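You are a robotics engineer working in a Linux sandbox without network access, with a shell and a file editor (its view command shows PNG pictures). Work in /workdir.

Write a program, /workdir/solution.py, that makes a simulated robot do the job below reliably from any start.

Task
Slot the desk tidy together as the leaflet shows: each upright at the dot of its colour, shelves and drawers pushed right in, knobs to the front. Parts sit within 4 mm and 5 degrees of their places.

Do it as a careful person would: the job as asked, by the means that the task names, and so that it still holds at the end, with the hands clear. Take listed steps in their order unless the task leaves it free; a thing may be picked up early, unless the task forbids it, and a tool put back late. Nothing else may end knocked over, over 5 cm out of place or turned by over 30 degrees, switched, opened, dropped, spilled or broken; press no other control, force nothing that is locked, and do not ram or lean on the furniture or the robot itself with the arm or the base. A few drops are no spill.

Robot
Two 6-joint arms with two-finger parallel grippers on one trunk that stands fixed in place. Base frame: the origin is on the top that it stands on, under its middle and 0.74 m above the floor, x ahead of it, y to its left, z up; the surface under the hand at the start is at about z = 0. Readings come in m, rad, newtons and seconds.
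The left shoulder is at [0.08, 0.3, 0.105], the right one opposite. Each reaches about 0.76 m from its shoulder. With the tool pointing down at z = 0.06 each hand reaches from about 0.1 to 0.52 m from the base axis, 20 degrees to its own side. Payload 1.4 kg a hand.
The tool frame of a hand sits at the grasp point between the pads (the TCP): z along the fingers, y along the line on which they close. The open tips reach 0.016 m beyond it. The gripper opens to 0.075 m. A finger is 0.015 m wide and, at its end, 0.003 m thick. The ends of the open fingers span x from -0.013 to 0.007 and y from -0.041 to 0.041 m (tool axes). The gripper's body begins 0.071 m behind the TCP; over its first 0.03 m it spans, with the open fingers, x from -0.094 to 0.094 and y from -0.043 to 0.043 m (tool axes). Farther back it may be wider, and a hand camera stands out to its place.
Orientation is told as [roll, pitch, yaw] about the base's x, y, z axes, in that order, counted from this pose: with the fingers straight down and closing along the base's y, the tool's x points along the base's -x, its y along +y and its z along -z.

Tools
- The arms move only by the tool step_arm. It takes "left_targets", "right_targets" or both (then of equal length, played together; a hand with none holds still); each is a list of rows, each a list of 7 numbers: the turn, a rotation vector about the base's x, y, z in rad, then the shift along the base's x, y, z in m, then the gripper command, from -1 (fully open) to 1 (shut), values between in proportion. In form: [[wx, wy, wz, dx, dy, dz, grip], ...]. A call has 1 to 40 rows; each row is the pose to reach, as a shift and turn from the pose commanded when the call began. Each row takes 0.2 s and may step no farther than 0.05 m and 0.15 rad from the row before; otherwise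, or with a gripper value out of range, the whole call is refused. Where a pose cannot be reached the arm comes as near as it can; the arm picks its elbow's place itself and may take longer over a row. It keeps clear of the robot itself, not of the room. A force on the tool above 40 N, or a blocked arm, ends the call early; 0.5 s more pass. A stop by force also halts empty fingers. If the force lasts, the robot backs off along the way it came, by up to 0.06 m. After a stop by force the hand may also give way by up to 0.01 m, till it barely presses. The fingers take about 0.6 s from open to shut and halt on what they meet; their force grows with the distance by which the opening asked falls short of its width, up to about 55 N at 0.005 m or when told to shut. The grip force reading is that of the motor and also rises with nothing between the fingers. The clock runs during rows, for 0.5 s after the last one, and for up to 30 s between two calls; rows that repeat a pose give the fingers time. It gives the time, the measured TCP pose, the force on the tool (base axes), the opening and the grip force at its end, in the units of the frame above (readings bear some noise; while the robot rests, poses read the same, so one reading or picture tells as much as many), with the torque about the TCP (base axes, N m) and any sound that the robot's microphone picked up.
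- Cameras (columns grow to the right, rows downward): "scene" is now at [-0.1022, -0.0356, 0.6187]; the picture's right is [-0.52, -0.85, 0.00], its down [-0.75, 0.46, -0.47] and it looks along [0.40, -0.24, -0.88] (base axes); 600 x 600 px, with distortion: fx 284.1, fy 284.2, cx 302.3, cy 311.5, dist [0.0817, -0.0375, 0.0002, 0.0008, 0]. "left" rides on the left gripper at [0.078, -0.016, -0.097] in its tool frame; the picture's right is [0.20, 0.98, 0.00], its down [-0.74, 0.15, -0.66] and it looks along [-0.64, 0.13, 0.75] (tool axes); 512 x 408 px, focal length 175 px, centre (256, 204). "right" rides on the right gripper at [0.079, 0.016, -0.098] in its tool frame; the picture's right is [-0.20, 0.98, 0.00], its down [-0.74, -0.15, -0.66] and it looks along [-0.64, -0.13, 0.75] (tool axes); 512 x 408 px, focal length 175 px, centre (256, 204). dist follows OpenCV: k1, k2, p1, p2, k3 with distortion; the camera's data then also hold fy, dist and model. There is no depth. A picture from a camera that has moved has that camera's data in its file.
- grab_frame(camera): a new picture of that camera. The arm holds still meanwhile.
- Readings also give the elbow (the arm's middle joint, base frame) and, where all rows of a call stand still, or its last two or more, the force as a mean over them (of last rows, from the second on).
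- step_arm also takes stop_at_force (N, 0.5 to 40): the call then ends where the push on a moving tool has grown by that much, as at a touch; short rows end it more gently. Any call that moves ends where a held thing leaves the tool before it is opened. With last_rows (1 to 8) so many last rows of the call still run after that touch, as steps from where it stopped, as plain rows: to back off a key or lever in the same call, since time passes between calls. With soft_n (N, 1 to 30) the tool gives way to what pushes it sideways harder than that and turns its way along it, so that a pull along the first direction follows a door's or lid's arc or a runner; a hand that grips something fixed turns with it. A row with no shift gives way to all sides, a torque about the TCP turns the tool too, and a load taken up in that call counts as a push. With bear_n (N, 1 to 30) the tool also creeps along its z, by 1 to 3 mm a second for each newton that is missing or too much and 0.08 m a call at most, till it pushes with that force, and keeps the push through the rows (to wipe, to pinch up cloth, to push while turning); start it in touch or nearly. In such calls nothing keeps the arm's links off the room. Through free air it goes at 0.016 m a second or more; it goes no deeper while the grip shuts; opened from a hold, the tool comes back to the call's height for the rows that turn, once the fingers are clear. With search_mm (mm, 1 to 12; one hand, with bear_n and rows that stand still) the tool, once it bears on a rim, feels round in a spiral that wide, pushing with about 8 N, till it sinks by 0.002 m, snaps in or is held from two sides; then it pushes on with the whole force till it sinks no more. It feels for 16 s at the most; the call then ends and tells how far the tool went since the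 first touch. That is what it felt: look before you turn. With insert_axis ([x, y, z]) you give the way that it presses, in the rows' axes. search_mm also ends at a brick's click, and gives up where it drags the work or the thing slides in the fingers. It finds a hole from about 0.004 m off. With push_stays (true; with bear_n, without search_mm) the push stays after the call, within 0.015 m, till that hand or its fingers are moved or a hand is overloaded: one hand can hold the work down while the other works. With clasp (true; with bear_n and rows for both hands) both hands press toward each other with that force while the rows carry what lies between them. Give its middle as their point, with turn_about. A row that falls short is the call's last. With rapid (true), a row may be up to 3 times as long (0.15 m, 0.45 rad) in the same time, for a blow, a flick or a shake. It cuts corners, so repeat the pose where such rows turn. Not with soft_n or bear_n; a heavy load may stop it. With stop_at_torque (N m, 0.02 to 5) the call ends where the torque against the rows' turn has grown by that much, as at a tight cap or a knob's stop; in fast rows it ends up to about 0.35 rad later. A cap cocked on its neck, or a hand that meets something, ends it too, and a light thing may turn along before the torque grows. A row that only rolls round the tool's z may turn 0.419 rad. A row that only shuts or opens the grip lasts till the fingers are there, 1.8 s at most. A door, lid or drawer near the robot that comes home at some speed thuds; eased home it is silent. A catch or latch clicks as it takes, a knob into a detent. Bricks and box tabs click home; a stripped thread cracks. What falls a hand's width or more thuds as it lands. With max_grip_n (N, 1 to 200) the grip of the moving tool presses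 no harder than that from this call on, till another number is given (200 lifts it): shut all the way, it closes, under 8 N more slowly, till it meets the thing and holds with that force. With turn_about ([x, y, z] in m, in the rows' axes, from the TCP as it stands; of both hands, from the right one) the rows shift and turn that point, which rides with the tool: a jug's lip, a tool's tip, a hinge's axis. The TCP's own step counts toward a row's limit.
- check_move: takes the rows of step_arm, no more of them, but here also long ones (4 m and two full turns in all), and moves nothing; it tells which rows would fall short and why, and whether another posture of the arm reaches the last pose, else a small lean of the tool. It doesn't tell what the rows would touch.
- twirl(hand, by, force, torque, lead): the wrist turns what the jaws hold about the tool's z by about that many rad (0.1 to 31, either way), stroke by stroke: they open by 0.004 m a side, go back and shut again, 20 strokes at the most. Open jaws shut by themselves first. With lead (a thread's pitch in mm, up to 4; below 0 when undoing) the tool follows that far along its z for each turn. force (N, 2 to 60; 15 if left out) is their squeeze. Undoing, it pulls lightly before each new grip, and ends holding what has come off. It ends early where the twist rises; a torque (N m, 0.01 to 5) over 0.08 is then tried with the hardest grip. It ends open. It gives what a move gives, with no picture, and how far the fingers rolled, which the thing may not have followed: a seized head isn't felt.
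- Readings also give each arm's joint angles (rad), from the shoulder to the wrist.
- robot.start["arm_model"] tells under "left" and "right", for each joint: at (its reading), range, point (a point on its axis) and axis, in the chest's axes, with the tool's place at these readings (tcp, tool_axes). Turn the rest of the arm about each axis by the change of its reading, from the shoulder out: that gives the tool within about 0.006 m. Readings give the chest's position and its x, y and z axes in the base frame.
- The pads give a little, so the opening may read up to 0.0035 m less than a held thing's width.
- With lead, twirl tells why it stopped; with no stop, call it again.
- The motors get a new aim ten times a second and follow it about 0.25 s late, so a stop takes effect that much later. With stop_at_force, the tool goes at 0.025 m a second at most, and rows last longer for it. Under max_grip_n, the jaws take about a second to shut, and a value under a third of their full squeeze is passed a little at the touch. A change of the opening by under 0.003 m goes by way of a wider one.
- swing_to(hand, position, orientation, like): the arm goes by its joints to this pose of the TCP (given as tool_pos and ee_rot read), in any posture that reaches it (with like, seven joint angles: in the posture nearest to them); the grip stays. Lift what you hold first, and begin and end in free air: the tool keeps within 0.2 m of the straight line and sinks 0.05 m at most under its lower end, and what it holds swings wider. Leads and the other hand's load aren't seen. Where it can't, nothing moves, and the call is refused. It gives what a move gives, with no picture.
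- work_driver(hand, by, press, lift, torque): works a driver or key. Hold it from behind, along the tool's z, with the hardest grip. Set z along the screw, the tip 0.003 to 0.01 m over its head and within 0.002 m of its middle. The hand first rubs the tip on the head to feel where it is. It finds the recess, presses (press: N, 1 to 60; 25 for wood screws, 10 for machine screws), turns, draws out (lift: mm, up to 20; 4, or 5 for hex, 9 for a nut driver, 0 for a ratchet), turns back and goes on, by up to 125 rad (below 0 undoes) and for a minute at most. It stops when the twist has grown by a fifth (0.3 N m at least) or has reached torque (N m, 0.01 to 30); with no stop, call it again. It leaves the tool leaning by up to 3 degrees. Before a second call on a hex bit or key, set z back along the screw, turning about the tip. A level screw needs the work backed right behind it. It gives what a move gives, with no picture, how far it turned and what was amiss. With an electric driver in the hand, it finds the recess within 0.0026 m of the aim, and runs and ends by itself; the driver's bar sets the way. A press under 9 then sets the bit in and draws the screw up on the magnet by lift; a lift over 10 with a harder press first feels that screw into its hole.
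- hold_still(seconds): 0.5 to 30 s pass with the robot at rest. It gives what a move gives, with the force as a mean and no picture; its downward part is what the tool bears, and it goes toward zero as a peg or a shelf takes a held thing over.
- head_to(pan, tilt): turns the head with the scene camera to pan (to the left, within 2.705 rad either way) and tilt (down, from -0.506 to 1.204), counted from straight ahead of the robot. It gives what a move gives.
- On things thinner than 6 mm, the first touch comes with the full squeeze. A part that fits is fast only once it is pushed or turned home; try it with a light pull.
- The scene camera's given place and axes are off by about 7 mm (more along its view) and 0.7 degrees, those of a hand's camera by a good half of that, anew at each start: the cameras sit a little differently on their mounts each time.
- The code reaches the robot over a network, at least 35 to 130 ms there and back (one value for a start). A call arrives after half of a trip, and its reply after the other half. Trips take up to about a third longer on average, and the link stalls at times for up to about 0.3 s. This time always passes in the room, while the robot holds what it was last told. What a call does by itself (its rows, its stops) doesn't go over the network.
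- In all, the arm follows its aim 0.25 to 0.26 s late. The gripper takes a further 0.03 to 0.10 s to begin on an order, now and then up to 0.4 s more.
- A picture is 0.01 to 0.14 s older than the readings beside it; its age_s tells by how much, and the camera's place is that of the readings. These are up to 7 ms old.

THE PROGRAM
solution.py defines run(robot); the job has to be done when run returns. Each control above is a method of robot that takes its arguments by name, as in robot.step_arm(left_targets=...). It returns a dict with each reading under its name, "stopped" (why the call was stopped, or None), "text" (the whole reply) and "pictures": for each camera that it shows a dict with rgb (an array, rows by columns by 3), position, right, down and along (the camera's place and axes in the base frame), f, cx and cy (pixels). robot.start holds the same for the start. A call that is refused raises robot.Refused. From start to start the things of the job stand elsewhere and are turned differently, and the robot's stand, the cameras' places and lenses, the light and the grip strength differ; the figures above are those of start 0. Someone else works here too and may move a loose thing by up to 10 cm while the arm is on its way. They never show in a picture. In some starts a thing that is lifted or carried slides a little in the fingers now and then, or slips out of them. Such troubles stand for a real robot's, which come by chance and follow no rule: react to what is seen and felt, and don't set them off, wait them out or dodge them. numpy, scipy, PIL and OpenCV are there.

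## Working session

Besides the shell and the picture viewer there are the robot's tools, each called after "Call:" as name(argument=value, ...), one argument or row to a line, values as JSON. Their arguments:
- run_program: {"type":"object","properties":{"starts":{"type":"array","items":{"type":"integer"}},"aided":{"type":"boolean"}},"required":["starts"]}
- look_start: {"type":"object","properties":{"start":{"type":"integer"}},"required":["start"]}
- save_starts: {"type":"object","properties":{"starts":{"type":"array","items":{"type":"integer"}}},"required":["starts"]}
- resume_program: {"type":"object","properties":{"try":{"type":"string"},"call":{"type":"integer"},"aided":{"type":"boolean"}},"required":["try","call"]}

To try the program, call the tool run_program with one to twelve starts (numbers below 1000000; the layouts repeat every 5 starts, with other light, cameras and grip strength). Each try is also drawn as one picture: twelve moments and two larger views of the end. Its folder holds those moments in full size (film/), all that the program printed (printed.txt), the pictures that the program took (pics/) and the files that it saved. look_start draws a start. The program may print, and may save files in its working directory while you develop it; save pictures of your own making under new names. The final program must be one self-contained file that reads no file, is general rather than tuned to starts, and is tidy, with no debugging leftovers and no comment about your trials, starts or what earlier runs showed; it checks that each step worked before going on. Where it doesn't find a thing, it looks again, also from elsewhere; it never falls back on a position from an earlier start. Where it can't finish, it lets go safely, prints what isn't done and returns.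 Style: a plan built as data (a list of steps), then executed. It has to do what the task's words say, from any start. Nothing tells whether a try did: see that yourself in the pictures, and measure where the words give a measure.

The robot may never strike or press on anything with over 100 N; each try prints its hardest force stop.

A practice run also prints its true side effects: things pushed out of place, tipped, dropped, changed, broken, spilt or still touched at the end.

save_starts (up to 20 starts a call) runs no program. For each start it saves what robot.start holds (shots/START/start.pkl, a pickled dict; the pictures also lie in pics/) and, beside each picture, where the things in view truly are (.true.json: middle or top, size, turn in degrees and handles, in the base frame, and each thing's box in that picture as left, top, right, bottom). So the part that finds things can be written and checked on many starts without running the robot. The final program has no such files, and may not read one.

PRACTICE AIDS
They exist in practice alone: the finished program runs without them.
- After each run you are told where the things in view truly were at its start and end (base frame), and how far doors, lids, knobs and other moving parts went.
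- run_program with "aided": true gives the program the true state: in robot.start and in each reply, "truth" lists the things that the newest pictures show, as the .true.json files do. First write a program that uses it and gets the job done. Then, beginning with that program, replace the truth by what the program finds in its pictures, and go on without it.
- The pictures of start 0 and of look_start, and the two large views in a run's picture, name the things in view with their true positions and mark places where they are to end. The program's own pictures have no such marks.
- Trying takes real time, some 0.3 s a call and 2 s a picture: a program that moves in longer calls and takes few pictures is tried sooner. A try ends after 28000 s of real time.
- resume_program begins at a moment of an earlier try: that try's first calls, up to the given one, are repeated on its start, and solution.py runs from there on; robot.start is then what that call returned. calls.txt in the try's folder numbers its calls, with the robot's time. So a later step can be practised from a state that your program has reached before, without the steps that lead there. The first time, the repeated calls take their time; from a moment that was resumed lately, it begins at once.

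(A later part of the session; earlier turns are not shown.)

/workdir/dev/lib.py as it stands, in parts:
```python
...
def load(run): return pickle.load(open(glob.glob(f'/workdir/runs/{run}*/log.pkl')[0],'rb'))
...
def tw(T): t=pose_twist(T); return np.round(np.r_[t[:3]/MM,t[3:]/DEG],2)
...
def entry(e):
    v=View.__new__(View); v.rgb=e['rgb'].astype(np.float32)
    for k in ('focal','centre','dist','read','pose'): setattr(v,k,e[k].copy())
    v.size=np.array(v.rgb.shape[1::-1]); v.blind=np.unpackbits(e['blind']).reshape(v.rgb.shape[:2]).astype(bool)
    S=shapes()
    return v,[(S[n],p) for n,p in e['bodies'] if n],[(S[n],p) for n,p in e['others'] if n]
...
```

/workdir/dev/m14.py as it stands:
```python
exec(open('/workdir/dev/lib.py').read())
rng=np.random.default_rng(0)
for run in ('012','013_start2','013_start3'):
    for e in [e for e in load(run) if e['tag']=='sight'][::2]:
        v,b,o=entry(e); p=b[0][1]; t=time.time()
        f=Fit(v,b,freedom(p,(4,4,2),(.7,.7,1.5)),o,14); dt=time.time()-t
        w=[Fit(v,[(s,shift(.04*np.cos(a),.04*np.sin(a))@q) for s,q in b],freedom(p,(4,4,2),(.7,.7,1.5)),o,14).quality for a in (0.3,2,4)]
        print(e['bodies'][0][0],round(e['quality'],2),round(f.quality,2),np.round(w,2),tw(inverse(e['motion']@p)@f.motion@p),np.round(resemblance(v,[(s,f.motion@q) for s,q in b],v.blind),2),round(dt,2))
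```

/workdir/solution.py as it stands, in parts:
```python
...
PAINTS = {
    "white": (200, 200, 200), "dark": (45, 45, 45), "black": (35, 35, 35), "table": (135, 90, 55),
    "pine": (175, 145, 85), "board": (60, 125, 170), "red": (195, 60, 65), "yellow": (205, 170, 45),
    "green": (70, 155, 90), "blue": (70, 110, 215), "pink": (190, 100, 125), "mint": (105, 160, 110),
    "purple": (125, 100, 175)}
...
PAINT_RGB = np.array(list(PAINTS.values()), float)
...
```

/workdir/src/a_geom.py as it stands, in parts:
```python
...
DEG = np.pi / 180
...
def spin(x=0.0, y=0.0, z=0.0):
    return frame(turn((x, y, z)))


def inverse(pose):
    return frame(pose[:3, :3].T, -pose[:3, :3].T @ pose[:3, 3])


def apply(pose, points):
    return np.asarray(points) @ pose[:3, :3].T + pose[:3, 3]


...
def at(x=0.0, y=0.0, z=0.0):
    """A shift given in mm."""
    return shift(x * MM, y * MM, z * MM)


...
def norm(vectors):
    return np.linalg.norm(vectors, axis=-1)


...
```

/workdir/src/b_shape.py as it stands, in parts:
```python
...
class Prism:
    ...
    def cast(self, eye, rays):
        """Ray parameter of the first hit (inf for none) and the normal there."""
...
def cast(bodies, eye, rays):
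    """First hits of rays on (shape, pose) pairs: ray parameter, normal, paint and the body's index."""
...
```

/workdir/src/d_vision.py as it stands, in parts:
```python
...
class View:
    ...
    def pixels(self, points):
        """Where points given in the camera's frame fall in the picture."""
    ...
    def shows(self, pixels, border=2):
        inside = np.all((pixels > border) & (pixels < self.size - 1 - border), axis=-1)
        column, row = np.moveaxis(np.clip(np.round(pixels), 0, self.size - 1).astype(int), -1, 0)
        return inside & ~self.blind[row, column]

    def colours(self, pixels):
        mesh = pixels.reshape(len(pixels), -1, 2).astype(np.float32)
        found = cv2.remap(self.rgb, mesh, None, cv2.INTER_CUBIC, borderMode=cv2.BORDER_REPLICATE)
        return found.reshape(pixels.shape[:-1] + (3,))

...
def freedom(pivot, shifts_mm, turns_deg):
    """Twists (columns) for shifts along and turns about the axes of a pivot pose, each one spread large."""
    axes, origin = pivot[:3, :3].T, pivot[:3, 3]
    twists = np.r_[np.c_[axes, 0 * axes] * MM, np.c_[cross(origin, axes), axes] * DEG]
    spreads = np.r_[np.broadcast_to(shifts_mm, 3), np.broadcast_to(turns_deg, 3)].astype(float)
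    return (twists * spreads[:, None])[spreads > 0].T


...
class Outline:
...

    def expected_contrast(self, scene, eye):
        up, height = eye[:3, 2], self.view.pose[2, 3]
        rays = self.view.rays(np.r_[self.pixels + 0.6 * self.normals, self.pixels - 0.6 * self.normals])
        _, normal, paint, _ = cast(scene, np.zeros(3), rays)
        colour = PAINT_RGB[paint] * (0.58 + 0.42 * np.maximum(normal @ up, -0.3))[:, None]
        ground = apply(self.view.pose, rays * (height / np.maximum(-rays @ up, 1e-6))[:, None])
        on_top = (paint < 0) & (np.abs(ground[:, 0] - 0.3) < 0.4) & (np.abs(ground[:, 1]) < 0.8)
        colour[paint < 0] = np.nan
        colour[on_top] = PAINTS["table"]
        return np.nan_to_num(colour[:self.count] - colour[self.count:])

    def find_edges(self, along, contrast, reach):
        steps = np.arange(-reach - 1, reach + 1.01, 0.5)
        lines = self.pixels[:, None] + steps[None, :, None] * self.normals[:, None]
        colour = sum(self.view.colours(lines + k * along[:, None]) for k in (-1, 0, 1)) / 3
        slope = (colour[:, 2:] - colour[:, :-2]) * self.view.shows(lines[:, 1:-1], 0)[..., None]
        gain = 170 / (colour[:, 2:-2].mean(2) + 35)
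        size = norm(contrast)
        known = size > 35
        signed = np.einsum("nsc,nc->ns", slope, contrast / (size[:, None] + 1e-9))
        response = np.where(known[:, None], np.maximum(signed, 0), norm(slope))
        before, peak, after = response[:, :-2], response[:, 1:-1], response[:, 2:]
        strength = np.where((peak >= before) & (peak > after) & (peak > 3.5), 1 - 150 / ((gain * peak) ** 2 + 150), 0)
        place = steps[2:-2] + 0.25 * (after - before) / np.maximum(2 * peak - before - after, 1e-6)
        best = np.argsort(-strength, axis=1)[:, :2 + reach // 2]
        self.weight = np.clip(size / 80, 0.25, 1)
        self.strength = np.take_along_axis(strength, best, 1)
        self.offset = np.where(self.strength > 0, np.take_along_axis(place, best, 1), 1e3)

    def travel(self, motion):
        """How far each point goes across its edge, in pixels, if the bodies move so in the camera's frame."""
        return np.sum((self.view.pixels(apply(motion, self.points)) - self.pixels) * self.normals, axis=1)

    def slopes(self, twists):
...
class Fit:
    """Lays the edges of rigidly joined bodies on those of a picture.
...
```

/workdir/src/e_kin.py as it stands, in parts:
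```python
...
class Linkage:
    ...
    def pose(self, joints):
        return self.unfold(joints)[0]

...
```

View /workdir/v/a.png

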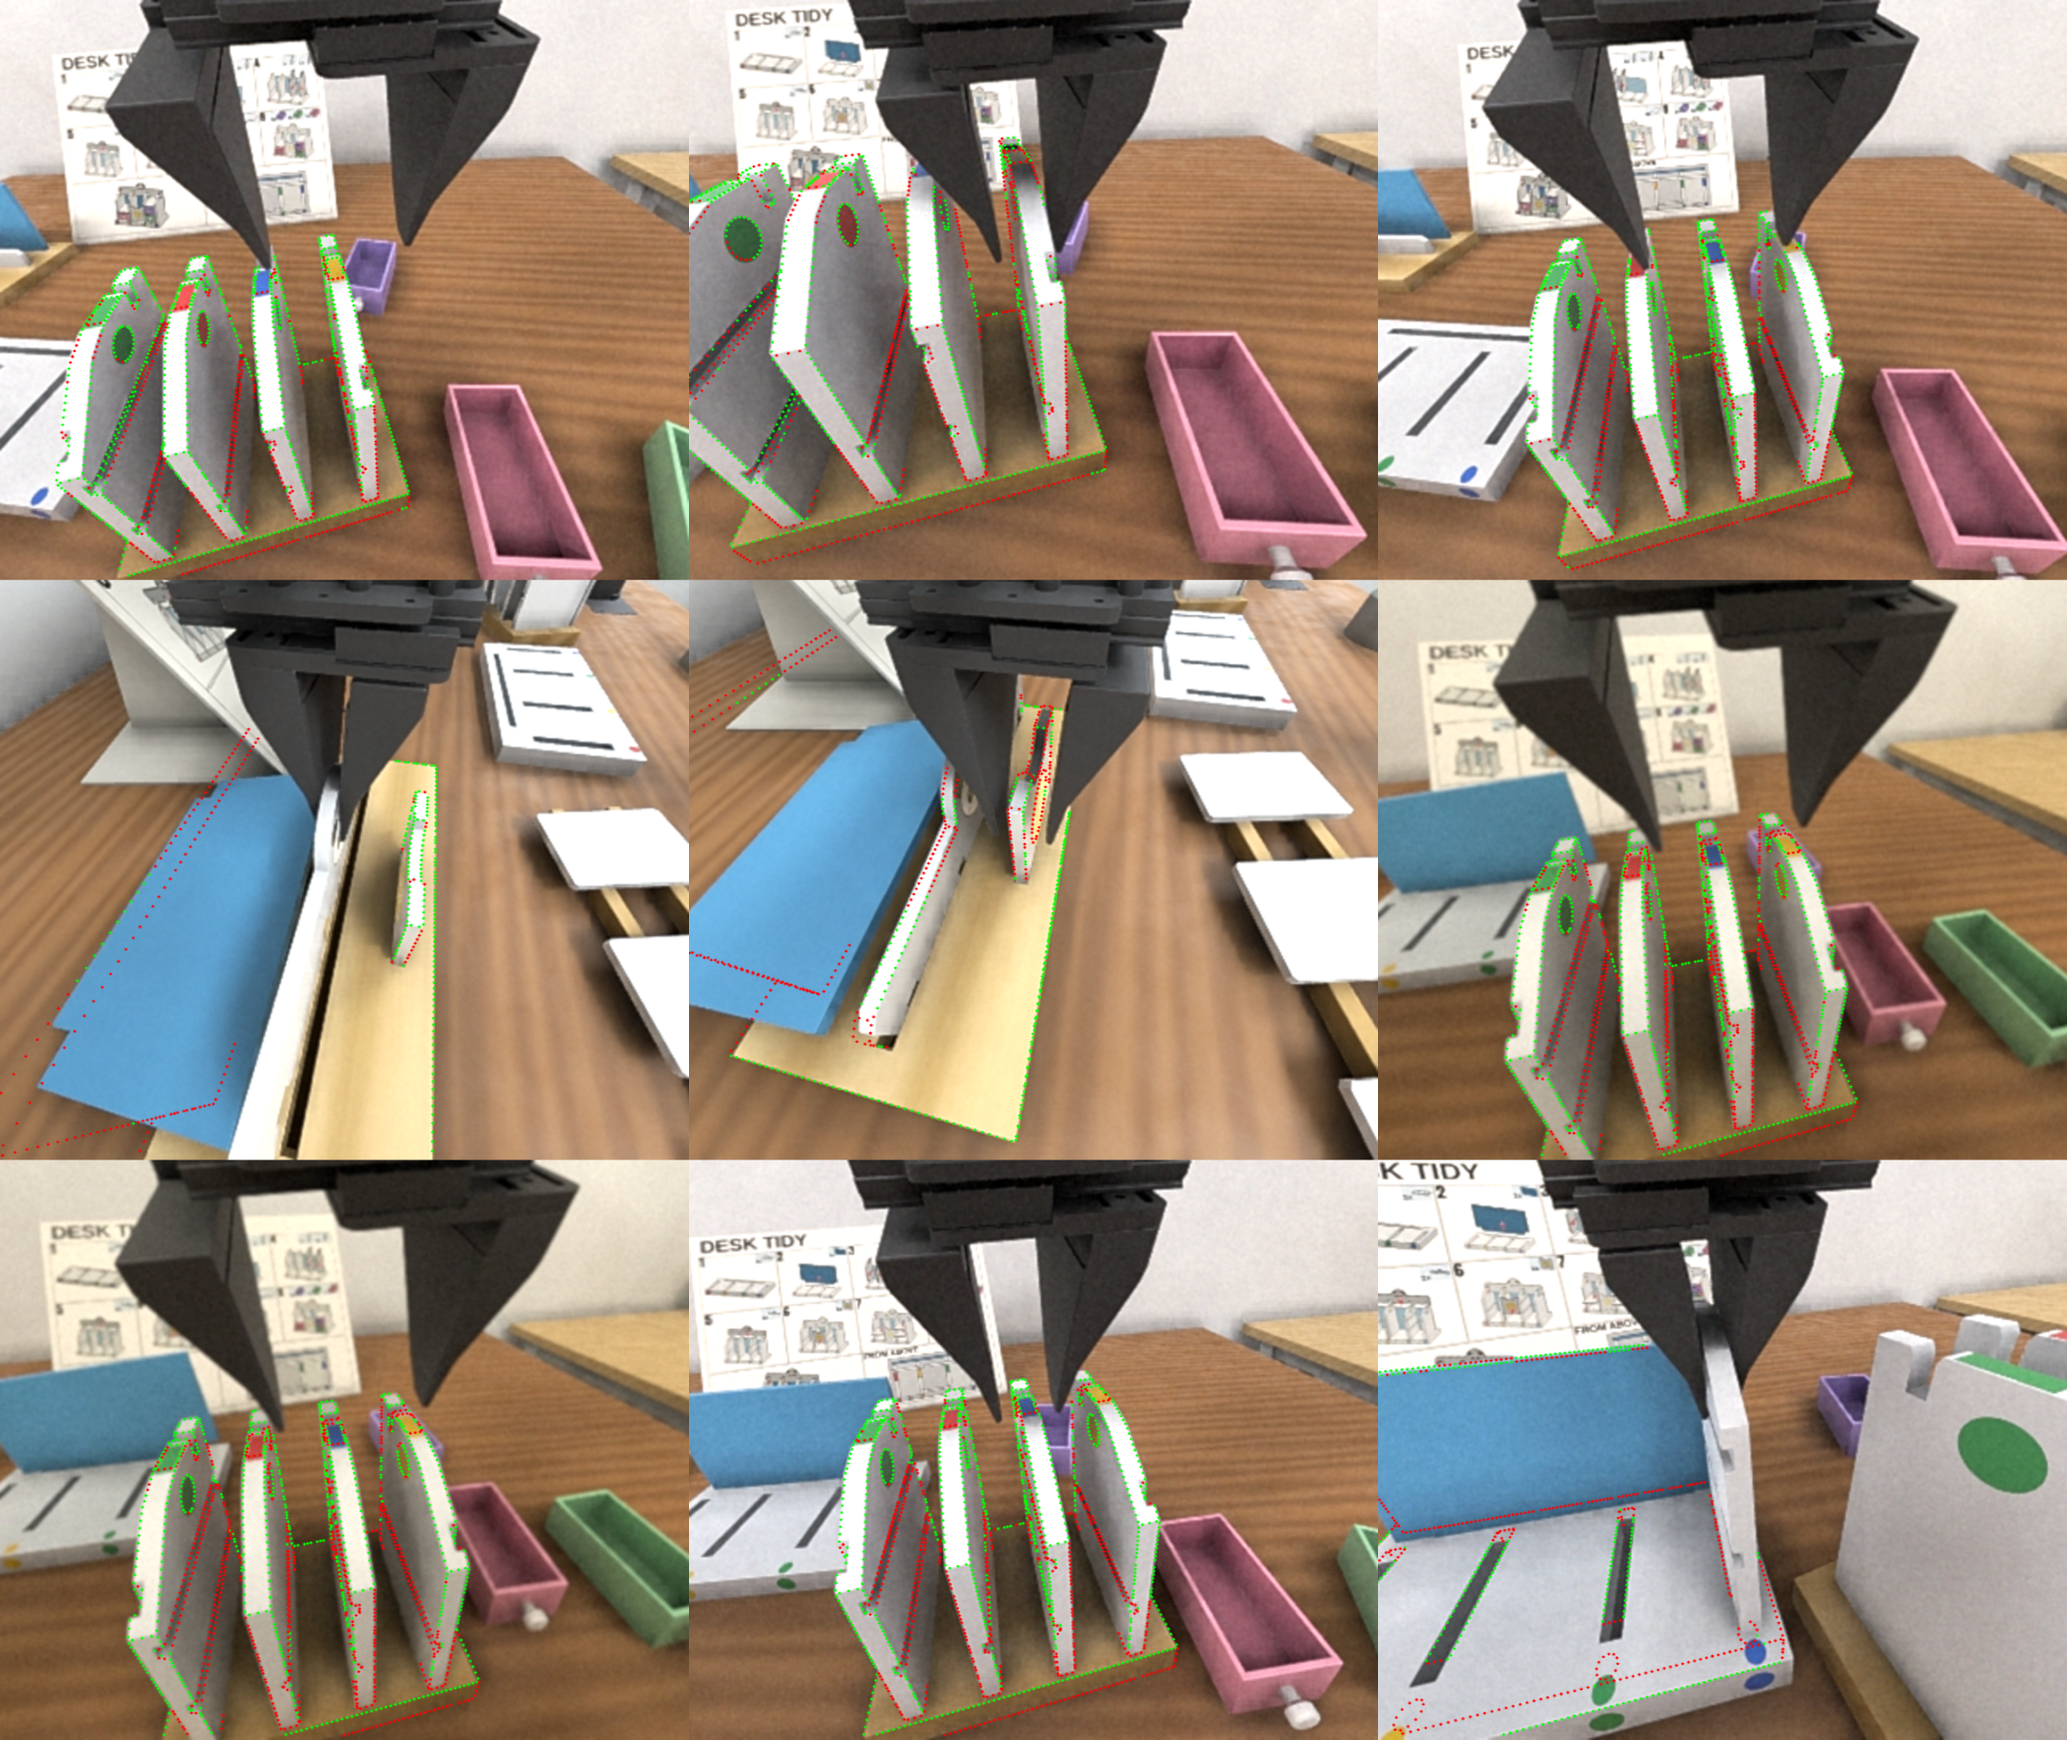

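```bash
cd /workdir; python3 - <<'E'
p='/workdir/src/d_vision.py'; s=open(p).read()
a=s.index('    def expected_contrast'); b=s.index('    def travel(self, motion)')
s=s[:a]+'''    def expected_contrast(self, scene, eye):
        """The change of log colour across each edge; none where the background is unknown."""
        up, height = eye[:3, 2], self.view.pose[2, 3]
        rays = self.view.rays(np.r_[self.pixels + 0.6 * self.normals, self.pixels - 0.6 * self.normals])
        _, normal, paint, _ = cast(scene, np.zeros(3), rays)
        colour = PAINT_RGB[paint] * (0.58 + 0.42 * np.maximum(normal @ up, -0.3))[:, None]
        ground = apply(self.view.pose, rays * (height / np.maximum(-rays @ up, 1e-6))[:, None])
        on_top = (paint < 0) & (np.abs(ground[:, 0] - 0.3) < 0.4) & (np.abs(ground[:, 1]) < 0.8)
        colour[paint < 0] = np.nan
        colour[on_top] = PAINTS["table"]
        return np.nan_to_num(np.log(colour[:self.count] / colour[self.count:]))

    def find_edges(self, along, contrast, reach):
        steps = np.arange(-reach - 1, reach + 1.01, 0.5)
        lines = self.pixels[:, None] + steps[None, :, None] * self.normals[:, None]
        colour = np.maximum(sum(self.view.colours(lines + k * along[:, None]) for k in (-1, 0, 1)) / 3, 0)
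        slope = norm(colour[:, 2:] - colour[:, :-2]) * self.view.shows(lines[:, 1:-1], 0)
        before, peak, after = slope[:, :-2], slope[:, 1:-1], slope[:, 2:]
        place = steps[2:-2] + 0.25 * (after - before) / np.maximum(2 * peak - before - after, 1e-6)
        size = peak * 170 / (colour[:, 2:-2].mean(2) + 35)
        strength = np.where((peak >= before) & (peak > after) & (peak > 3.5), 1 - 150 / (size ** 2 + 150), 0)
        change = np.log((colour[:, 4:] + 8) / (colour[:, :-4] + 8))
        light = contrast.mean(1, keepdims=True)
        hue = norm(contrast - light)[:, None]
        same_hue = np.clip(np.einsum("nsc,nc->ns", change, contrast - light) / (0.2 * hue ** 2 + 1e-9), 0, 1)
        same_light = (change.sum(2) * light > 0) | (np.abs(light) < np.where(hue > 0.2, 0.6, 0.3))
        strength *= np.where(hue > 0.2, same_hue, 1) * same_light
        best = np.argsort(-strength, axis=1)[:, :2 + reach // 2]
        self.weight = np.clip(np.hypot(hue / 0.45, light / 0.7), 0.2, 1)[:, 0]
        self.strength = np.take_along_axis(strength, best, 1)
        self.offset = np.where(self.strength > 0, np.take_along_axis(place, best, 1), 1e3)

'''+s[b:]
open(p,'w').write(s)
E
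python3 dev/m14.py | cut -c1-110
```

```text
short holder 0.57 0.67 [0.18 0.37 0.1 ] [ 0.01 -0.06  0.17 -0.09 -0.03  0.  ] [0.65 0.98] 0.27
short holder 0.47 0.57 [0.14 0.41 0.08] [ 0.07 -0.18  0.14 -0.25 -0.09 -0.01] [0.39 0.94] 0.24
short holder 0.56 0.63 [0.17 0.34 0.08] [-0.02 -0.15  0.13 -0.2  -0.04 -0.03] [0.48 1.  ] 0.18
short holder 0.52 0.64 [0.19 0.45 0.11] [-0.07 -0.04  0.27 -0.    0.04  0.  ] [0.62 0.93] 0.26
short holder 0.51 0.6 [0.17 0.32 0.1 ] [-0.03 -0.    0.13  0.01  0.01  0.01] [0.49 1.  ] 0.17
back board 0.78 0.71 [0.16 0.11 0.19] [ 0.04  0.01  0.18  0.05  0.02 -0.01] [0.55 0.94] 0.06
back board 0.77 0.84 [0.16 0.11 0.14] [-0.02  0.    0.07  0.01  0.    0.  ] [0.5  0.82] 0.06
panda rail 0.88 0.92 [0.28 0.23 0.14] [-0.16  0.05  0.23  0.04 -0.01 -0.01] [0.6  0.89] 0.05
back board 0.59 0.58 [0.13 0.19 0.12] [0.5  0.01 0.32 0.   0.48 0.03] [0.61 0.76] 0.07
back board 0.5 0.45 [0.19 0.04 0.07] [ 0.01 -0.01  0.12 -0.05  0.14 -0.06] [0.6  0.66] 0.05
back board 0.5 0.47 [0.12 0.12 0.15] [-0.01 -0.01  0.05 -0.08  0.06 -0.01] [0.58 0.72] 0.1
back board 0.41 0.45 [0.12 0.22 0.09] [ 0.    0.    0.13  0.35  0.5  -0.05] [0.31 0.53] 0.08
back board 0.51 0.43 [0.08 0.14 0.08] [-0.03 -0.01 -0.29 -0.06  0.18  0.  ] [0.38 0.64] 0.06
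base 0.91 0.93 [0.2  0.4  0.06] [0.   0.01 0.01 0.   0.   0.  ] [0.84 0.9 ] 0.12
base 0.91 0.93 [0.22 0.4  0.06] [ 0.    0.01  0.01  0.    0.   -0.  ] [0.84 0.82] 0.1
back board 0.69 0.75 [0.14 0.09 0.14] [ 0.03 -0.08 -0.02 -0.02  0.03 -0.02] [0.51 0.84] 0.07
back board 0.74 0.8 [0.15 0.15 0.13] [-0.03 -0.18 -0.19 -0.12  0.02  0.02] [0.53 0.69] 0.06
base 0.92 0.92 [0.23 0.03 0.05] [ 0.1  -0.08 -0.24 -0.23 -0.17  0.05] [0.61 0.86] 0.06
base 0.93 0.93 [0.26 0.02 0.05] [ 0.11 -0.11 -0.28 -0.21 -0.16  0.03] [0.57 0.86] 0.05
base 0.92 0.92 [0.22 0.03 0.05] [-0.    0.   -0.02 -0.07 -0.04  0.01] [0.61 0.85] 0.05
base 0.92 0.92 [0.24 0.02 0.05] [ 0.03 -0.03 -0.09 -0.11 -0.08  0.02] [0.61 0.85] 0.06
base 0.9 0.91 [0.25 0.02 0.04] [-0.02  0.02  0.03 -0.03 -0.05  0.02] [0.59 0.86] 0.07
short holder 0.39 0.18 [0.14 0.08 0.13] [11.42  1.68 -5.7  -0.36 -4.11 -0.11] [0.53 0.99] 0.25
base 0.96 0.96 [0.1  0.26 0.05] [ 0.    0.01 -0.    0.    0.01  0.  ] [0.85 0.9 ] 0.11
base 0.96 0.95 [0.26 0.25 0.02] [ 0.    0.01  0.   -0.    0.   -0.  ] [0.82 0.81] 0.1
back board 0.8 0.7 [0.17 0.14 0.2 ] [ 0.14 -0.04 -0.07  0.    0.15  0.  ] [0.55 0.84] 0.07
back board 0.86 0.88 [0.16 0.11 0.13] [-0.01 -0.01  0.01 -0.01 -0.01  0.01] [0.59 0.66] 0.06
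base 0.95 0.95 [0.5  0.03 0.05] [ 0.14 -0.06 -0.23 -0.16 -0.11  0.01] [0.68 0.93] 0.07
base 0.95 0.94 [0.51 0.05 0.05] [ 0.06 -0.06 -0.14 -0.22 -0.08 -0.  ] [0.66 0.94] 0.07
base 0.95 0.95 [0.57 0.03 0.02] [ 0.13 -0.11 -0.29 -0.33 -0.1  -0.01] [0.61 0.9 ] 0.06
base 0.96 0.95 [0.52 0.04 0.05] [ 0.03 -0.03 -0.09 -0.12 -0.06 -0.  ] [0.58 0.94] 0.07
base 0.96 0.95 [0.54 0.04 0.05] [ 0.06 -0.05 -0.12 -0.17 -0.05 -0.  ] [0.64 0.91] 0.06
short holder 0.48 0.6 [0.19 0.37 0.12] [-0.2   0.31 -0.16  0.18  0.09 -0.03] [0.56 0.98] 0.26
base 0.88 0.9 [0.16 0.42 0.25] [ 0.   -0.    0.03  0.07  0.01  0.04] [0.35 0.97] 0.11
base 0.43 0.45 [0.12 0.29 0.25] [ 0.55 -1.79  1.   -1.87 -0.12  0.88] [0.59 0.91] 0.11
base 0.89 0.92 [0.18 0.4  0.25] [-0.01  0.01  0.03  0.06 -0.    0.04] [0.56 0.94] 0.1
base 0.83 0.86 [0.18 0.35 0.26] [ 0.04 -0.08  0.08 -0.16  0.01 -0.02] [0.52 0.94] 0.11
base 0.74 0.75 [0.19 0.31 0.23] [ 0.28 -0.61  0.44 -0.73  0.06 -0.08] [0.46 0.94] 0.1
```

```bash
cd /workdir; cat > dev/m16.py <<'E'
exec(open('/workdir/dev/lib.py').read())
rng=np.random.default_rng(1)
E=[e for run in ('013_start2','013_start3') for e in load(run) if e['tag']=='sight']
for e in E:
    if e['quality']>.5: continue
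    v,b,o=entry(e); p=b[0][1]
    for sh,tu,r in (((4,4,2),(.7,.7,1.5),14),((10,10,2),(.7,.7,3),24),((20,20,2),(.7,.7,5),40)):
        f=Fit(v,b,freedom(p,sh,tu),o,r); print(e['bodies'][0][0],round(e['quality'],2),r,round(f.quality,2),tw(inverse(p)@f.motion@p))
# capture range
for e in [e for e in E if e['quality']>.45][::3]:
    v,b,o=entry(e); b=[(s,e['motion']@q) for s,q in b]; p=b[0][1]; res=[]
    for d,sh,tu,r in ((6,(4,4,2),(.7,.7,1.5),14),(14,(10,10,2),(.7,.7,3),24),(25,(20,20,2),(.7,.7,5),40)):
        ok=0; t=time.time()
        for k in range(6):
            a=k*1.05+.3; M=p@at(d*np.cos(a),d*np.sin(a),rng.normal())@spin(*rng.normal(size=3)*np.array(tu)*DEG*.8)@inverse(p)
            f=Fit(v,[(s,M@q) for s,q in b],freedom(p,sh,tu),o,r); ok+=norm((inverse(p)@f.motion@M@p)[:3,3])<.0015
        res.append((int(ok),round((time.time()-t)/6,2)))
    print(e['bodies'][0][0],round(e['quality'],2),res)
E
python3 dev/m16.py
```

```text
short holder 0.39 14 0.1 [-1.65  0.6  -0.54  0.61  0.14 -1.92]
short holder 0.39 24 0.43 [-19.65  -0.27   4.15   0.66   2.43  -1.15]
short holder 0.39 40 0.35 [-19.05  -6.83   3.4   -1.73   2.15  -0.75]
short holder 0.39 14 0.18 [-10.23   0.91  -1.56  -0.25  -0.91  -1.13]
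short holder 0.39 24 0.47 [-20.55  -0.22   4.1    0.55   2.8   -1.05]
short holder 0.39 40 0.34 [-19.07  -6.61   3.32  -1.46   2.14  -0.7 ]
short holder 0.48 14 0.6 [ 0.69  1.17  0.21  0.13  0.22 -0.44]
short holder 0.48 24 0.6 [ 0.69  1.17  0.21  0.14  0.22 -0.44]
short holder 0.48 40 0.6 [ 0.69  1.16  0.22  0.12  0.22 -0.44]
short holder 0.4 14 0.51 [-0.44 -1.33  0.05 -0.01  0.06  0.09]
short holder 0.4 24 0.51 [-0.44 -1.33  0.06 -0.01  0.06  0.09]
short holder 0.4 40 0.51 [-0.44 -1.33  0.05 -0.01  0.06  0.09]
base 0.43 14 0.45 [-1.78 -9.61  2.04 -2.87  0.53 -1.43]
base 0.43 24 0.59 [ -1.06 -18.37   4.04  -1.77  -0.05  -2.93]
base 0.43 40 0.6 [ -0.68 -18.88   4.56  -1.51  -0.16  -3.48]
base 0.91 [(6, 0.12), (6, 0.16), (5, 0.26)]
base 0.91 [(6, 0.11), (6, 0.15), (3, 0.23)]
back board 0.74 [(6, 0.06), (6, 0.09), (4, 0.16)]
base 0.92 [(6, 0.06), (6, 0.08), (4, 0.15)]
base 0.92 [(6, 0.06), (6, 0.08), (4, 0.15)]
base 0.92 [(6, 0.06), (6, 0.09), (4, 0.15)]
base 0.96 [(6, 0.1), (6, 0.15), (6, 0.28)]
back board 0.8 [(6, 0.07), (6, 0.09), (4, 0.16)]
base 0.96 [(6, 0.07), (6, 0.09), (5, 0.15)]
base 0.95 [(6, 0.06), (5, 0.09), (3, 0.15)]
base 0.96 [(3, 0.07), (4, 0.1), (5, 0.16)]
base 0.96 [(6, 0.05), (6, 0.08), (5, 0.15)]
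base 0.88 [(6, 0.1), (6, 0.14), (6, 0.23)]
base 0.89 [(6, 0.09), (6, 0.14), (6, 0.25)]
base 0.88 [(6, 0.1), (6, 0.13), (6, 0.24)]
```

```bash
cd /workdir; grep -h "grasp err" runs/01[23]*/printed.txt; python3 - <<'E'
import pickle,numpy as np
s=pickle.load(open('/workdir/shots/3/start.pkl','rb')); print(s['text'][:1500])
E
head -30 runs/013_start3/calls.txt; grep -h stopped runs/01[123]*/printed.txt | sort | uniq -c | sort -rn | cut -c1-260 | head
```

```text
grasp err [ 0.21 -0.52 -1.28 -0.11  0.12 -0.2 ]
grasp err [ 0.71 -0.63 -0.59 -0.11  0.1  -0.24]
grasp err [ 0.11  0.13  0.77  0.26  0.13 -0.09]
grasp err [ 0.01 -0.19 -0.92 -0.01  0.13 -0.02]
grasp err [-0.23  0.41  0.41  0.13 -0.41  0.11]
grasp err [ 1.64  0.05  2.35 -0.08  0.27 -0.26] opening 0.0633 [-0.4 -1.1  5.2]
grasp err [ 0.   -0.15  4.77  0.79  0.05  0.29] opening 0.0055 [-0.7 -0.8  3.7]
grasp err [ 0.79 -0.    1.06  0.14  0.08 -0.15] opening 0.0634 [-0.6 -1.4  5.7]
grasp err [-1.83 -0.27  3.19  0.41 -0.28  0.52] opening 0.0054 [-0.2  0.   3.2]
grasp err [ 1.31  1.22 -1.27 -0.04  0.17 -0.23] opening 0.0083 [0.  1.5 1.9]
t: 0.0
left_tool_pos: [0.3976, 0.2934, 0.1172]
left_ee_rot: [-0.012, 0.002, 0.004]
left_contact_force: [0.2, -0.5, 0.5]
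left_torque: [0.01, 0.01, 0.02]
left_opening: 0.0749
left_grip_force: 0.0
left_joint angles: [0.01, 0.431, 0.0, 1.33, 1.382, 1.559, 0.016]
left_elbow: [0.1899, 0.2989, 0.345]
right_tool_pos: [0.398, -0.2943, 0.125]
right_ee_rot: [0.01, 0.009, -0.005]
right_contact_force: [0.2, 0.4, -1.5]
right_torque: [-0.02, 0.0, -0.04]
right_opening: 0.0749
right_grip_force: 0.0
right_joint angles: [0.009, 0.442, 0.0, 1.285, 1.424, 1.56, 0.014]
right_elbow: [0.1931, -0.299, 0.3439]
chest position: [0.0, -0.0001, 0.1051]
chest axes: [[1.0, 0.0, 0.0], [0.0, 1.0, 0.0], [0.0, 0.0, 1.0]]
head pan, tilt: [0.079, 1.037]
1 7.0 s step_arm
2 8.4 s step_arm
3 13.5 s step_arm
4 13.6 s grab_frame
5 14.9 s step_arm
6 16.1 s step_arm
7 17.1 s step_arm
8 17.2 s grab_frame
9 18.4 s step_arm
10 20.2 s step_arm
11 21.6 s step_arm
12 21.7 s grab_frame
13 24.6 s step_arm
14 27.4 s step_arm
15 29.2 s step_arm
16 30.4 s step_arm
17 33.8 s step_arm
18 33.9 s grab_frame
19 35.5 s step_arm
20 41.1 s step_arm
21 41.2 s grab_frame
22 42.7 s step_arm
23 44.1 s step_arm
24 44.2 s grab_frame
25 45.3 s step_arm
26 48.5 s step_arm
27 49.9 s step_arm
28 50.0 s grab_frame
29 52.9 s step_arm
30 57.7 s step_arm
      1     search [-0.12  2.88  8.57 -0.9  -0.77  0.3 ] F [0.21 0.69 0.6 ] stopped in row 3 (left hand): it sank and bears again, or is held from two sides; the commanded pose is now the measured one 126.2
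      1     search [ 7.07  2.62 -0.6  -2.42 -0.79  1.93] F [-0.91  0.48  3.9 ] stopped in row 3 (left hand): it sank and bears again, or is held from two sides; the commanded pose is now the measured one 101.6
      1     search [ 2.17 -0.53 -1.11 -0.05  1.9   0.28] F [-0.29  0.48  2.7 ] stopped in row 3 (left hand): it sank and bears again, or is held from two sides; the commanded pose is now the measured one 74.9
      1     search [ 0.29  2.47  7.58 -1.   -0.61  0.5 ] F [ 0.8  -0.21  3.4 ] stopped in row 3 (left hand): it sank and bears again, or is held from two sides; the commanded pose is now the measured one 79.0
      1     search [ 0.22 -4.26  1.54  1.28  0.34  1.05] F [-0.42  0.67  3.1 ] stopped in row 3 (right hand): it sank and bears again, or is held from two sides; the commanded pose is now the measured one 360.9
```

```bash
cd /workdir; wc -l src/* dev/*.py; cat src/a_geom.py src/b_shape.py
```

```text
    95 src/a_geom.py
   193 src/b_shape.py
    97 src/c_parts.py
   269 src/d_vision.py
    82 src/e_kin.py
   119 src/f_room.py
   134 src/g_arm.py
    81 src/h_bench.py
     9 dev/dry.py
    82 dev/e1.py
   102 dev/e2.py
    35 dev/kin0.py
    43 dev/lib.py
    26 dev/m1.py
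    10 dev/m10.py
    17 dev/m11.py
    23 dev/m12.py
    33 dev/m13.py
     8 dev/m14.py
     8 dev/m15.py
    18 dev/m16.py
    14 dev/m2.py
    16 dev/m3.py
    23 dev/m4.py
    12 dev/m5.py
     9 dev/m6.py
    19 dev/m7.py
     8 dev/m8.py
     9 dev/m9.py
    19 dev/mont.py
    42 dev/p1.py
    40 dev/prelude.py
    35 dev/stub.py
    13 dev/t1.py
    16 dev/t2.py
    43 dev/t3.py
    21 dev/t4.py
    14 dev/t5.py
    27 dev/t6.py
    13 dev/t7.py
    70 dev/t8.py
    16 dev/t9.py
    31 dev/x1.py
    28 dev/x2.py
    30 dev/x3.py
    28 dev/x4.py
    50 dev/xbase.py
    40 dev/zoom.py
  2170 total
from dataclasses import dataclass
from functools import cache, cached_property, partial
from itertools import permutations, product

import cv2
import numpy as np
from scipy.sparse.csgraph import dijkstra
from scipy.spatial import ConvexHull
from scipy.spatial.transform import Rotation

MM = 0.001
DEG = np.pi / 180
HANDS = ("left", "right")
X, Y, Z = np.eye(3)


# ---------------------------------------------------------------- poses

def turn(vector):
    """Rotation matrix of a rotation vector."""
    return cv2.Rodrigues(np.array(vector, float))[0]


def turn_vector(matrix):
    """Rotation vector of a rotation matrix."""
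    return Rotation.from_matrix(matrix[:3, :3]).as_rotvec()


def frame(rotation=None, origin=(0, 0, 0)):
    pose = np.eye(4)
    if rotation is not None:
        pose[:3, :3] = rotation
    pose[:3, 3] = origin
    return pose


def shift(x=0.0, y=0.0, z=0.0):
    return frame(None, (x, y, z))


def spin(x=0.0, y=0.0, z=0.0):
    return frame(turn((x, y, z)))


def inverse(pose):
    return frame(pose[:3, :3].T, -pose[:3, :3].T @ pose[:3, 3])


def apply(pose, points):
    return np.asarray(points) @ pose[:3, :3].T + pose[:3, 3]


def twist_pose(twist):
    """Pose of six numbers: shift, then rotation vector."""
    return frame(turn(twist[3:]), twist[:3])


def pose_twist(pose):
    return np.r_[pose[:3, 3], turn_vector(pose)]


def at(x=0.0, y=0.0, z=0.0):
    """A shift given in mm."""
    return shift(x * MM, y * MM, z * MM)


def on_table(x, y, yaw):
    return frame(turn((0, 0, yaw)), (x, y, 0))


def heading(pose):
    return np.arctan2(pose[1, 0], pose[0, 0])


def between(first, last, share):
    """The pose a share of the way along the straight line from first to last."""
    rotation = turn(share * turn_vector(last[:3, :3] @ first[:3, :3].T)) @ first[:3, :3]
    return frame(rotation, first[:3, 3] + share * (last[:3, 3] - first[:3, 3]))


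def grid(*axes):
    """All combinations of the values of some axes, one to a row."""
    return np.stack(np.meshgrid(*axes, indexing="ij"), axis=-1).reshape(-1, len(axes))


def norm(vectors):
    return np.linalg.norm(vectors, axis=-1)


def cross(a, b):
    return np.stack([a[..., 1] * b[..., 2] - a[..., 2] * b[..., 1],
                     a[..., 2] * b[..., 0] - a[..., 0] * b[..., 2],
                     a[..., 0] * b[..., 1] - a[..., 1] * b[..., 0]], axis=-1)


# ---------------------------------------------------------------- solid models

PAINTS = {
    "white": (200, 200, 198), "table": (132, 97, 67), "pine": (170, 142, 98), "board": (83, 130, 160),
    "red": (192, 80, 77), "yellow": (205, 172, 77), "green": (82, 146, 94), "blue": (70, 100, 166),
    "pink": (185, 114, 128), "mint": (116, 160, 120), "purple": (130, 110, 162)}
PAINT_INDEX = {name: index for index, name in enumerate(PAINTS)}
PAINT_RGB = np.array(list(PAINTS.values()), float)


class Prism:
    """An outline (mm) drawn out along one axis; the outline's coordinates are the other two axes."""

    def __init__(self, outline, axis, low, high, paint="white"):
        outline = np.array(outline, float) * MM
        following = np.roll(outline, -1, axis=0)
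        if np.sum(outline[:, 0] * following[:, 1] - outline[:, 1] * following[:, 0]) < 0:
            outline = outline[::-1]
        self.corner = outline
        self.side = np.roll(outline, -1, axis=0) - outline
        self.outward = self.side[:, ::-1] * (1, -1) / norm(self.side)[:, None]
        self.axis, self.plane = axis, [k for k in range(3) if k != axis]
        self.low, self.high = sorted((low * MM, high * MM))
        self.paint = PAINT_INDEX[paint]
        self.bounds = np.array([self.lift(outline.min(0), self.low), self.lift(outline.max(0), self.high)])

    def lift(self, flat, level):
        points = np.zeros(np.shape(flat)[:-1] + (3,))
        points[..., self.plane] = flat
        points[..., self.axis] = level
        return points

    def encloses(self, flat):
        above = flat[:, 1:] - self.corner[:, 1]
        spans = (above < 0) != (above < self.side[:, 1])
        edge = self.corner[:, 0] + above * self.side[:, 0] / (self.side[:, 1] + 1e-12)
        return np.sum(spans & (flat[:, :1] < edge), axis=1) % 2 == 1

    def contains(self, points):
        level = points[:, self.axis]
        return (level > self.low) & (level < self.high) & self.encloses(points[:, self.plane])

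    def cast(self, eye, rays):
        """Ray parameter of the first hit (inf for none) and the normal there."""
        reach, normal = np.full(len(rays), np.inf), np.zeros((len(rays), 3))
        slabs = (self.bounds[:, None] - eye) / (rays + 1e-12)
        near = np.flatnonzero(np.maximum(slabs.min(0).max(1), 0) <= slabs.max(0).min(1))
        if len(near) == 0:
            return reach, normal
        flat, rise, start = rays[near][:, self.plane], rays[near, self.axis] + 1e-12, eye[self.plane]
        facing = flat @ self.outward.T
        t = np.sum((self.corner - start) * self.outward, axis=1) / np.minimum(facing, -1e-12)
        along = (t * (flat @ self.side.T) + np.sum((start - self.corner) * self.side, axis=1))
        level = eye[self.axis] + t * rise[:, None]
        t[(facing >= 0) | (t < 0) | (along < 0) | (along > np.sum(self.side ** 2, axis=1))
          | (level < self.low) | (level > self.high)] = np.inf
        wall = t.min(1)
        cap = (np.where(rise > 0, self.low, self.high) - eye[self.axis]) / rise
        cap[(cap < 0) | ~self.encloses(start + cap[:, None] * flat)] = np.inf
        reach[near] = np.minimum(wall, cap)
        normal[near] = np.where((cap < wall)[:, None], self.lift(0 * flat, -np.sign(rise)),
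                                self.lift(self.outward[t.argmin(1)], 0))
        return reach, normal

    def edges(self):
        for level in (self.low, self.high):
            yield from zip(self.lift(self.corner, level), self.lift(self.corner + self.side, level))
        sharp = self.corner[np.sum(self.outward * np.roll(self.outward, 1, axis=0), axis=1) < 0.8]
        yield from zip(self.lift(sharp, self.low), self.lift(sharp, self.high))


def rectangle(u0, u1, v0, v1):
    return [(u0, v0), (u1, v0), (u1, v1), (u0, v1)]


def circle(u, v, radius, sides=12):
    angle = (np.arange(sides) + 0.5) * 2 * np.pi / sides
    radius = radius * 2 / (1 + np.cos(np.pi / sides))
    return np.c_[u + radius * np.cos(angle), v + radius * np.sin(angle)]


def mirrored(half):
    """A whole outline from its right half."""
    return list(half) + [(-u, v) for u, v in reversed(half) if u]


def band(outline, axis, low, high):
    """The piece of an outline that lies between two levels of one coordinate."""
    outline = list(np.array(outline, float))
    for level, sign in ((low, 1), (high, -1)):
        kept = []
        for first, last in zip(outline, outline[1:] + outline[:1]):
            a, b = sign * (first[axis] - level), sign * (last[axis] - level)
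            kept += [first] * int(a >= 0) + ([first + (last - first) * a / (a - b)] if a * b < 0 else [])
        outline = kept
    return outline


def block(x0, x1, y0, y1, z0, z1, paint="white"):
    return Prism(rectangle(x0, x1, y0, y1), 2, z0, z1, paint)


def spot(outline, axis, level, paint):
    return Prism(outline, axis, level - 0.03, level + 0.03, paint)


class Hull:
    """The convex wrapping of some corners."""

    def __init__(self, corners):
        wrap = ConvexHull(corners)
        self.corners, self.facets = corners[wrap.vertices], corners[wrap.simplices]
        self.planes = np.unique(wrap.equations.round(5), axis=0)
        self.bounds = np.array([corners.min(0), corners.max(0)])

    def distance(self, points):
        return (points @ self.planes[:, :3].T + self.planes[:, 3]).max(-1)

    def dots(self, spacing):
        """The corners, and points strewn over the surface."""
        share = np.array([(i, j, 24 - i - j) for i in range(25) for j in range(25 - i)]) / 24
        points = np.r_[self.corners, (share @ self.facets).reshape(-1, 3)]
        first = np.unique(np.floor(points / spacing + 0.37), axis=0, return_index=True)[1]
        return points[np.union1d(first, np.arange(len(self.corners)))]


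class Shape:
    """Prisms and thin painted marks on them, with points strung along all their real edges."""

    SPACING = 2.5 * MM

    def __init__(self, solids, marks=()):
        self.solids, self.prisms = list(solids), list(solids) + list(marks)
        points, tangents = self.string(edge for solid in self.solids for edge in solid.edges())
        real = self.is_crease(points, tangents)
        points, tangents = points[real], tangents[real]
        for mark in marks:
            level = (mark.low + mark.high) / 2
            rim = self.string(zip(mark.lift(mark.corner, level), mark.lift(mark.corner + mark.side, level)))
            points, tangents = np.r_[points, rim[0]], np.r_[tangents, rim[1]]
        unique = np.sort(np.unique(np.round(points / (0.6 * MM)), axis=0, return_index=True)[1])
        self.points, self.tangents = points[unique], tangents[unique]
        self.hull = Hull(np.concatenate([solid.lift(solid.corner, level) for solid in self.solids
                                         for level in (solid.low, solid.high)]))
        self.bounds, self.middle = self.hull.bounds, self.hull.bounds.mean(0)

    def string(self, edges):
        points, tangents = [], []
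        for first, last in edges:
            length = norm(last - first)
            count = max(1, round(length / self.SPACING))
            points.append(first + np.outer((np.arange(count) + 0.5) / count, last - first))
            tangents.append(np.tile((last - first) / length, (count, 1)))
        return np.concatenate(points), np.concatenate(tangents)

    def contains(self, points):
        return np.any([solid.contains(points) for solid in self.solids], axis=0)

    def is_crease(self, points, tangents):
        first = cross(tangents, np.array([0.36, 0.48, 0.8]))
        first /= norm(first)[:, None]
        second = cross(tangents, first)
        filled = sum(self.contains(points + 0.1 * MM * (np.cos(angle) * first + np.sin(angle) * second))
                     .astype(int) for angle in (np.arange(12) + 0.3) * np.pi / 6)
        return (filled > 0) & (filled < 12) & (filled != 6)


class Wires(Shape):
    """Bare lines (mm) that hide nothing."""

    def __init__(self, lines):
        lines = [np.array(line, float) * MM for line in lines]
        self.points, self.tangents = self.string(edge for line in lines for edge in zip(line, line[1:]))
        self.prisms, self.bounds = [], np.zeros((2, 3))


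def cast(bodies, eye, rays):
    """First hits of rays on (shape, pose) pairs: ray parameter, normal, paint and the body's index."""
    reach, normal = np.full(len(rays), np.inf), np.zeros((len(rays), 3))
    paint, owner = np.full(len(rays), -1), np.full(len(rays), -1)
    for index, (shape, pose) in enumerate(bodies):
        local_eye, local = apply(inverse(pose), eye), rays @ pose[:3, :3]
        slabs = (shape.bounds[:, None] + [[[-MM]], [[MM]]] - local_eye) / (local + 1e-12)
        near = np.flatnonzero(np.maximum(slabs.min(0).max(1), 0) <= slabs.max(0).min(1))
        for prism in shape.prisms if len(near) else ():
            t, n = prism.cast(local_eye, local[near])
            closer = t < reach[near]
            hit = near[closer]
            reach[hit], normal[hit] = t[closer], n[closer] @ pose[:3, :3].T
            paint[hit], owner[hit] = prism.paint, index
    return reach, normal, paint, owner
```

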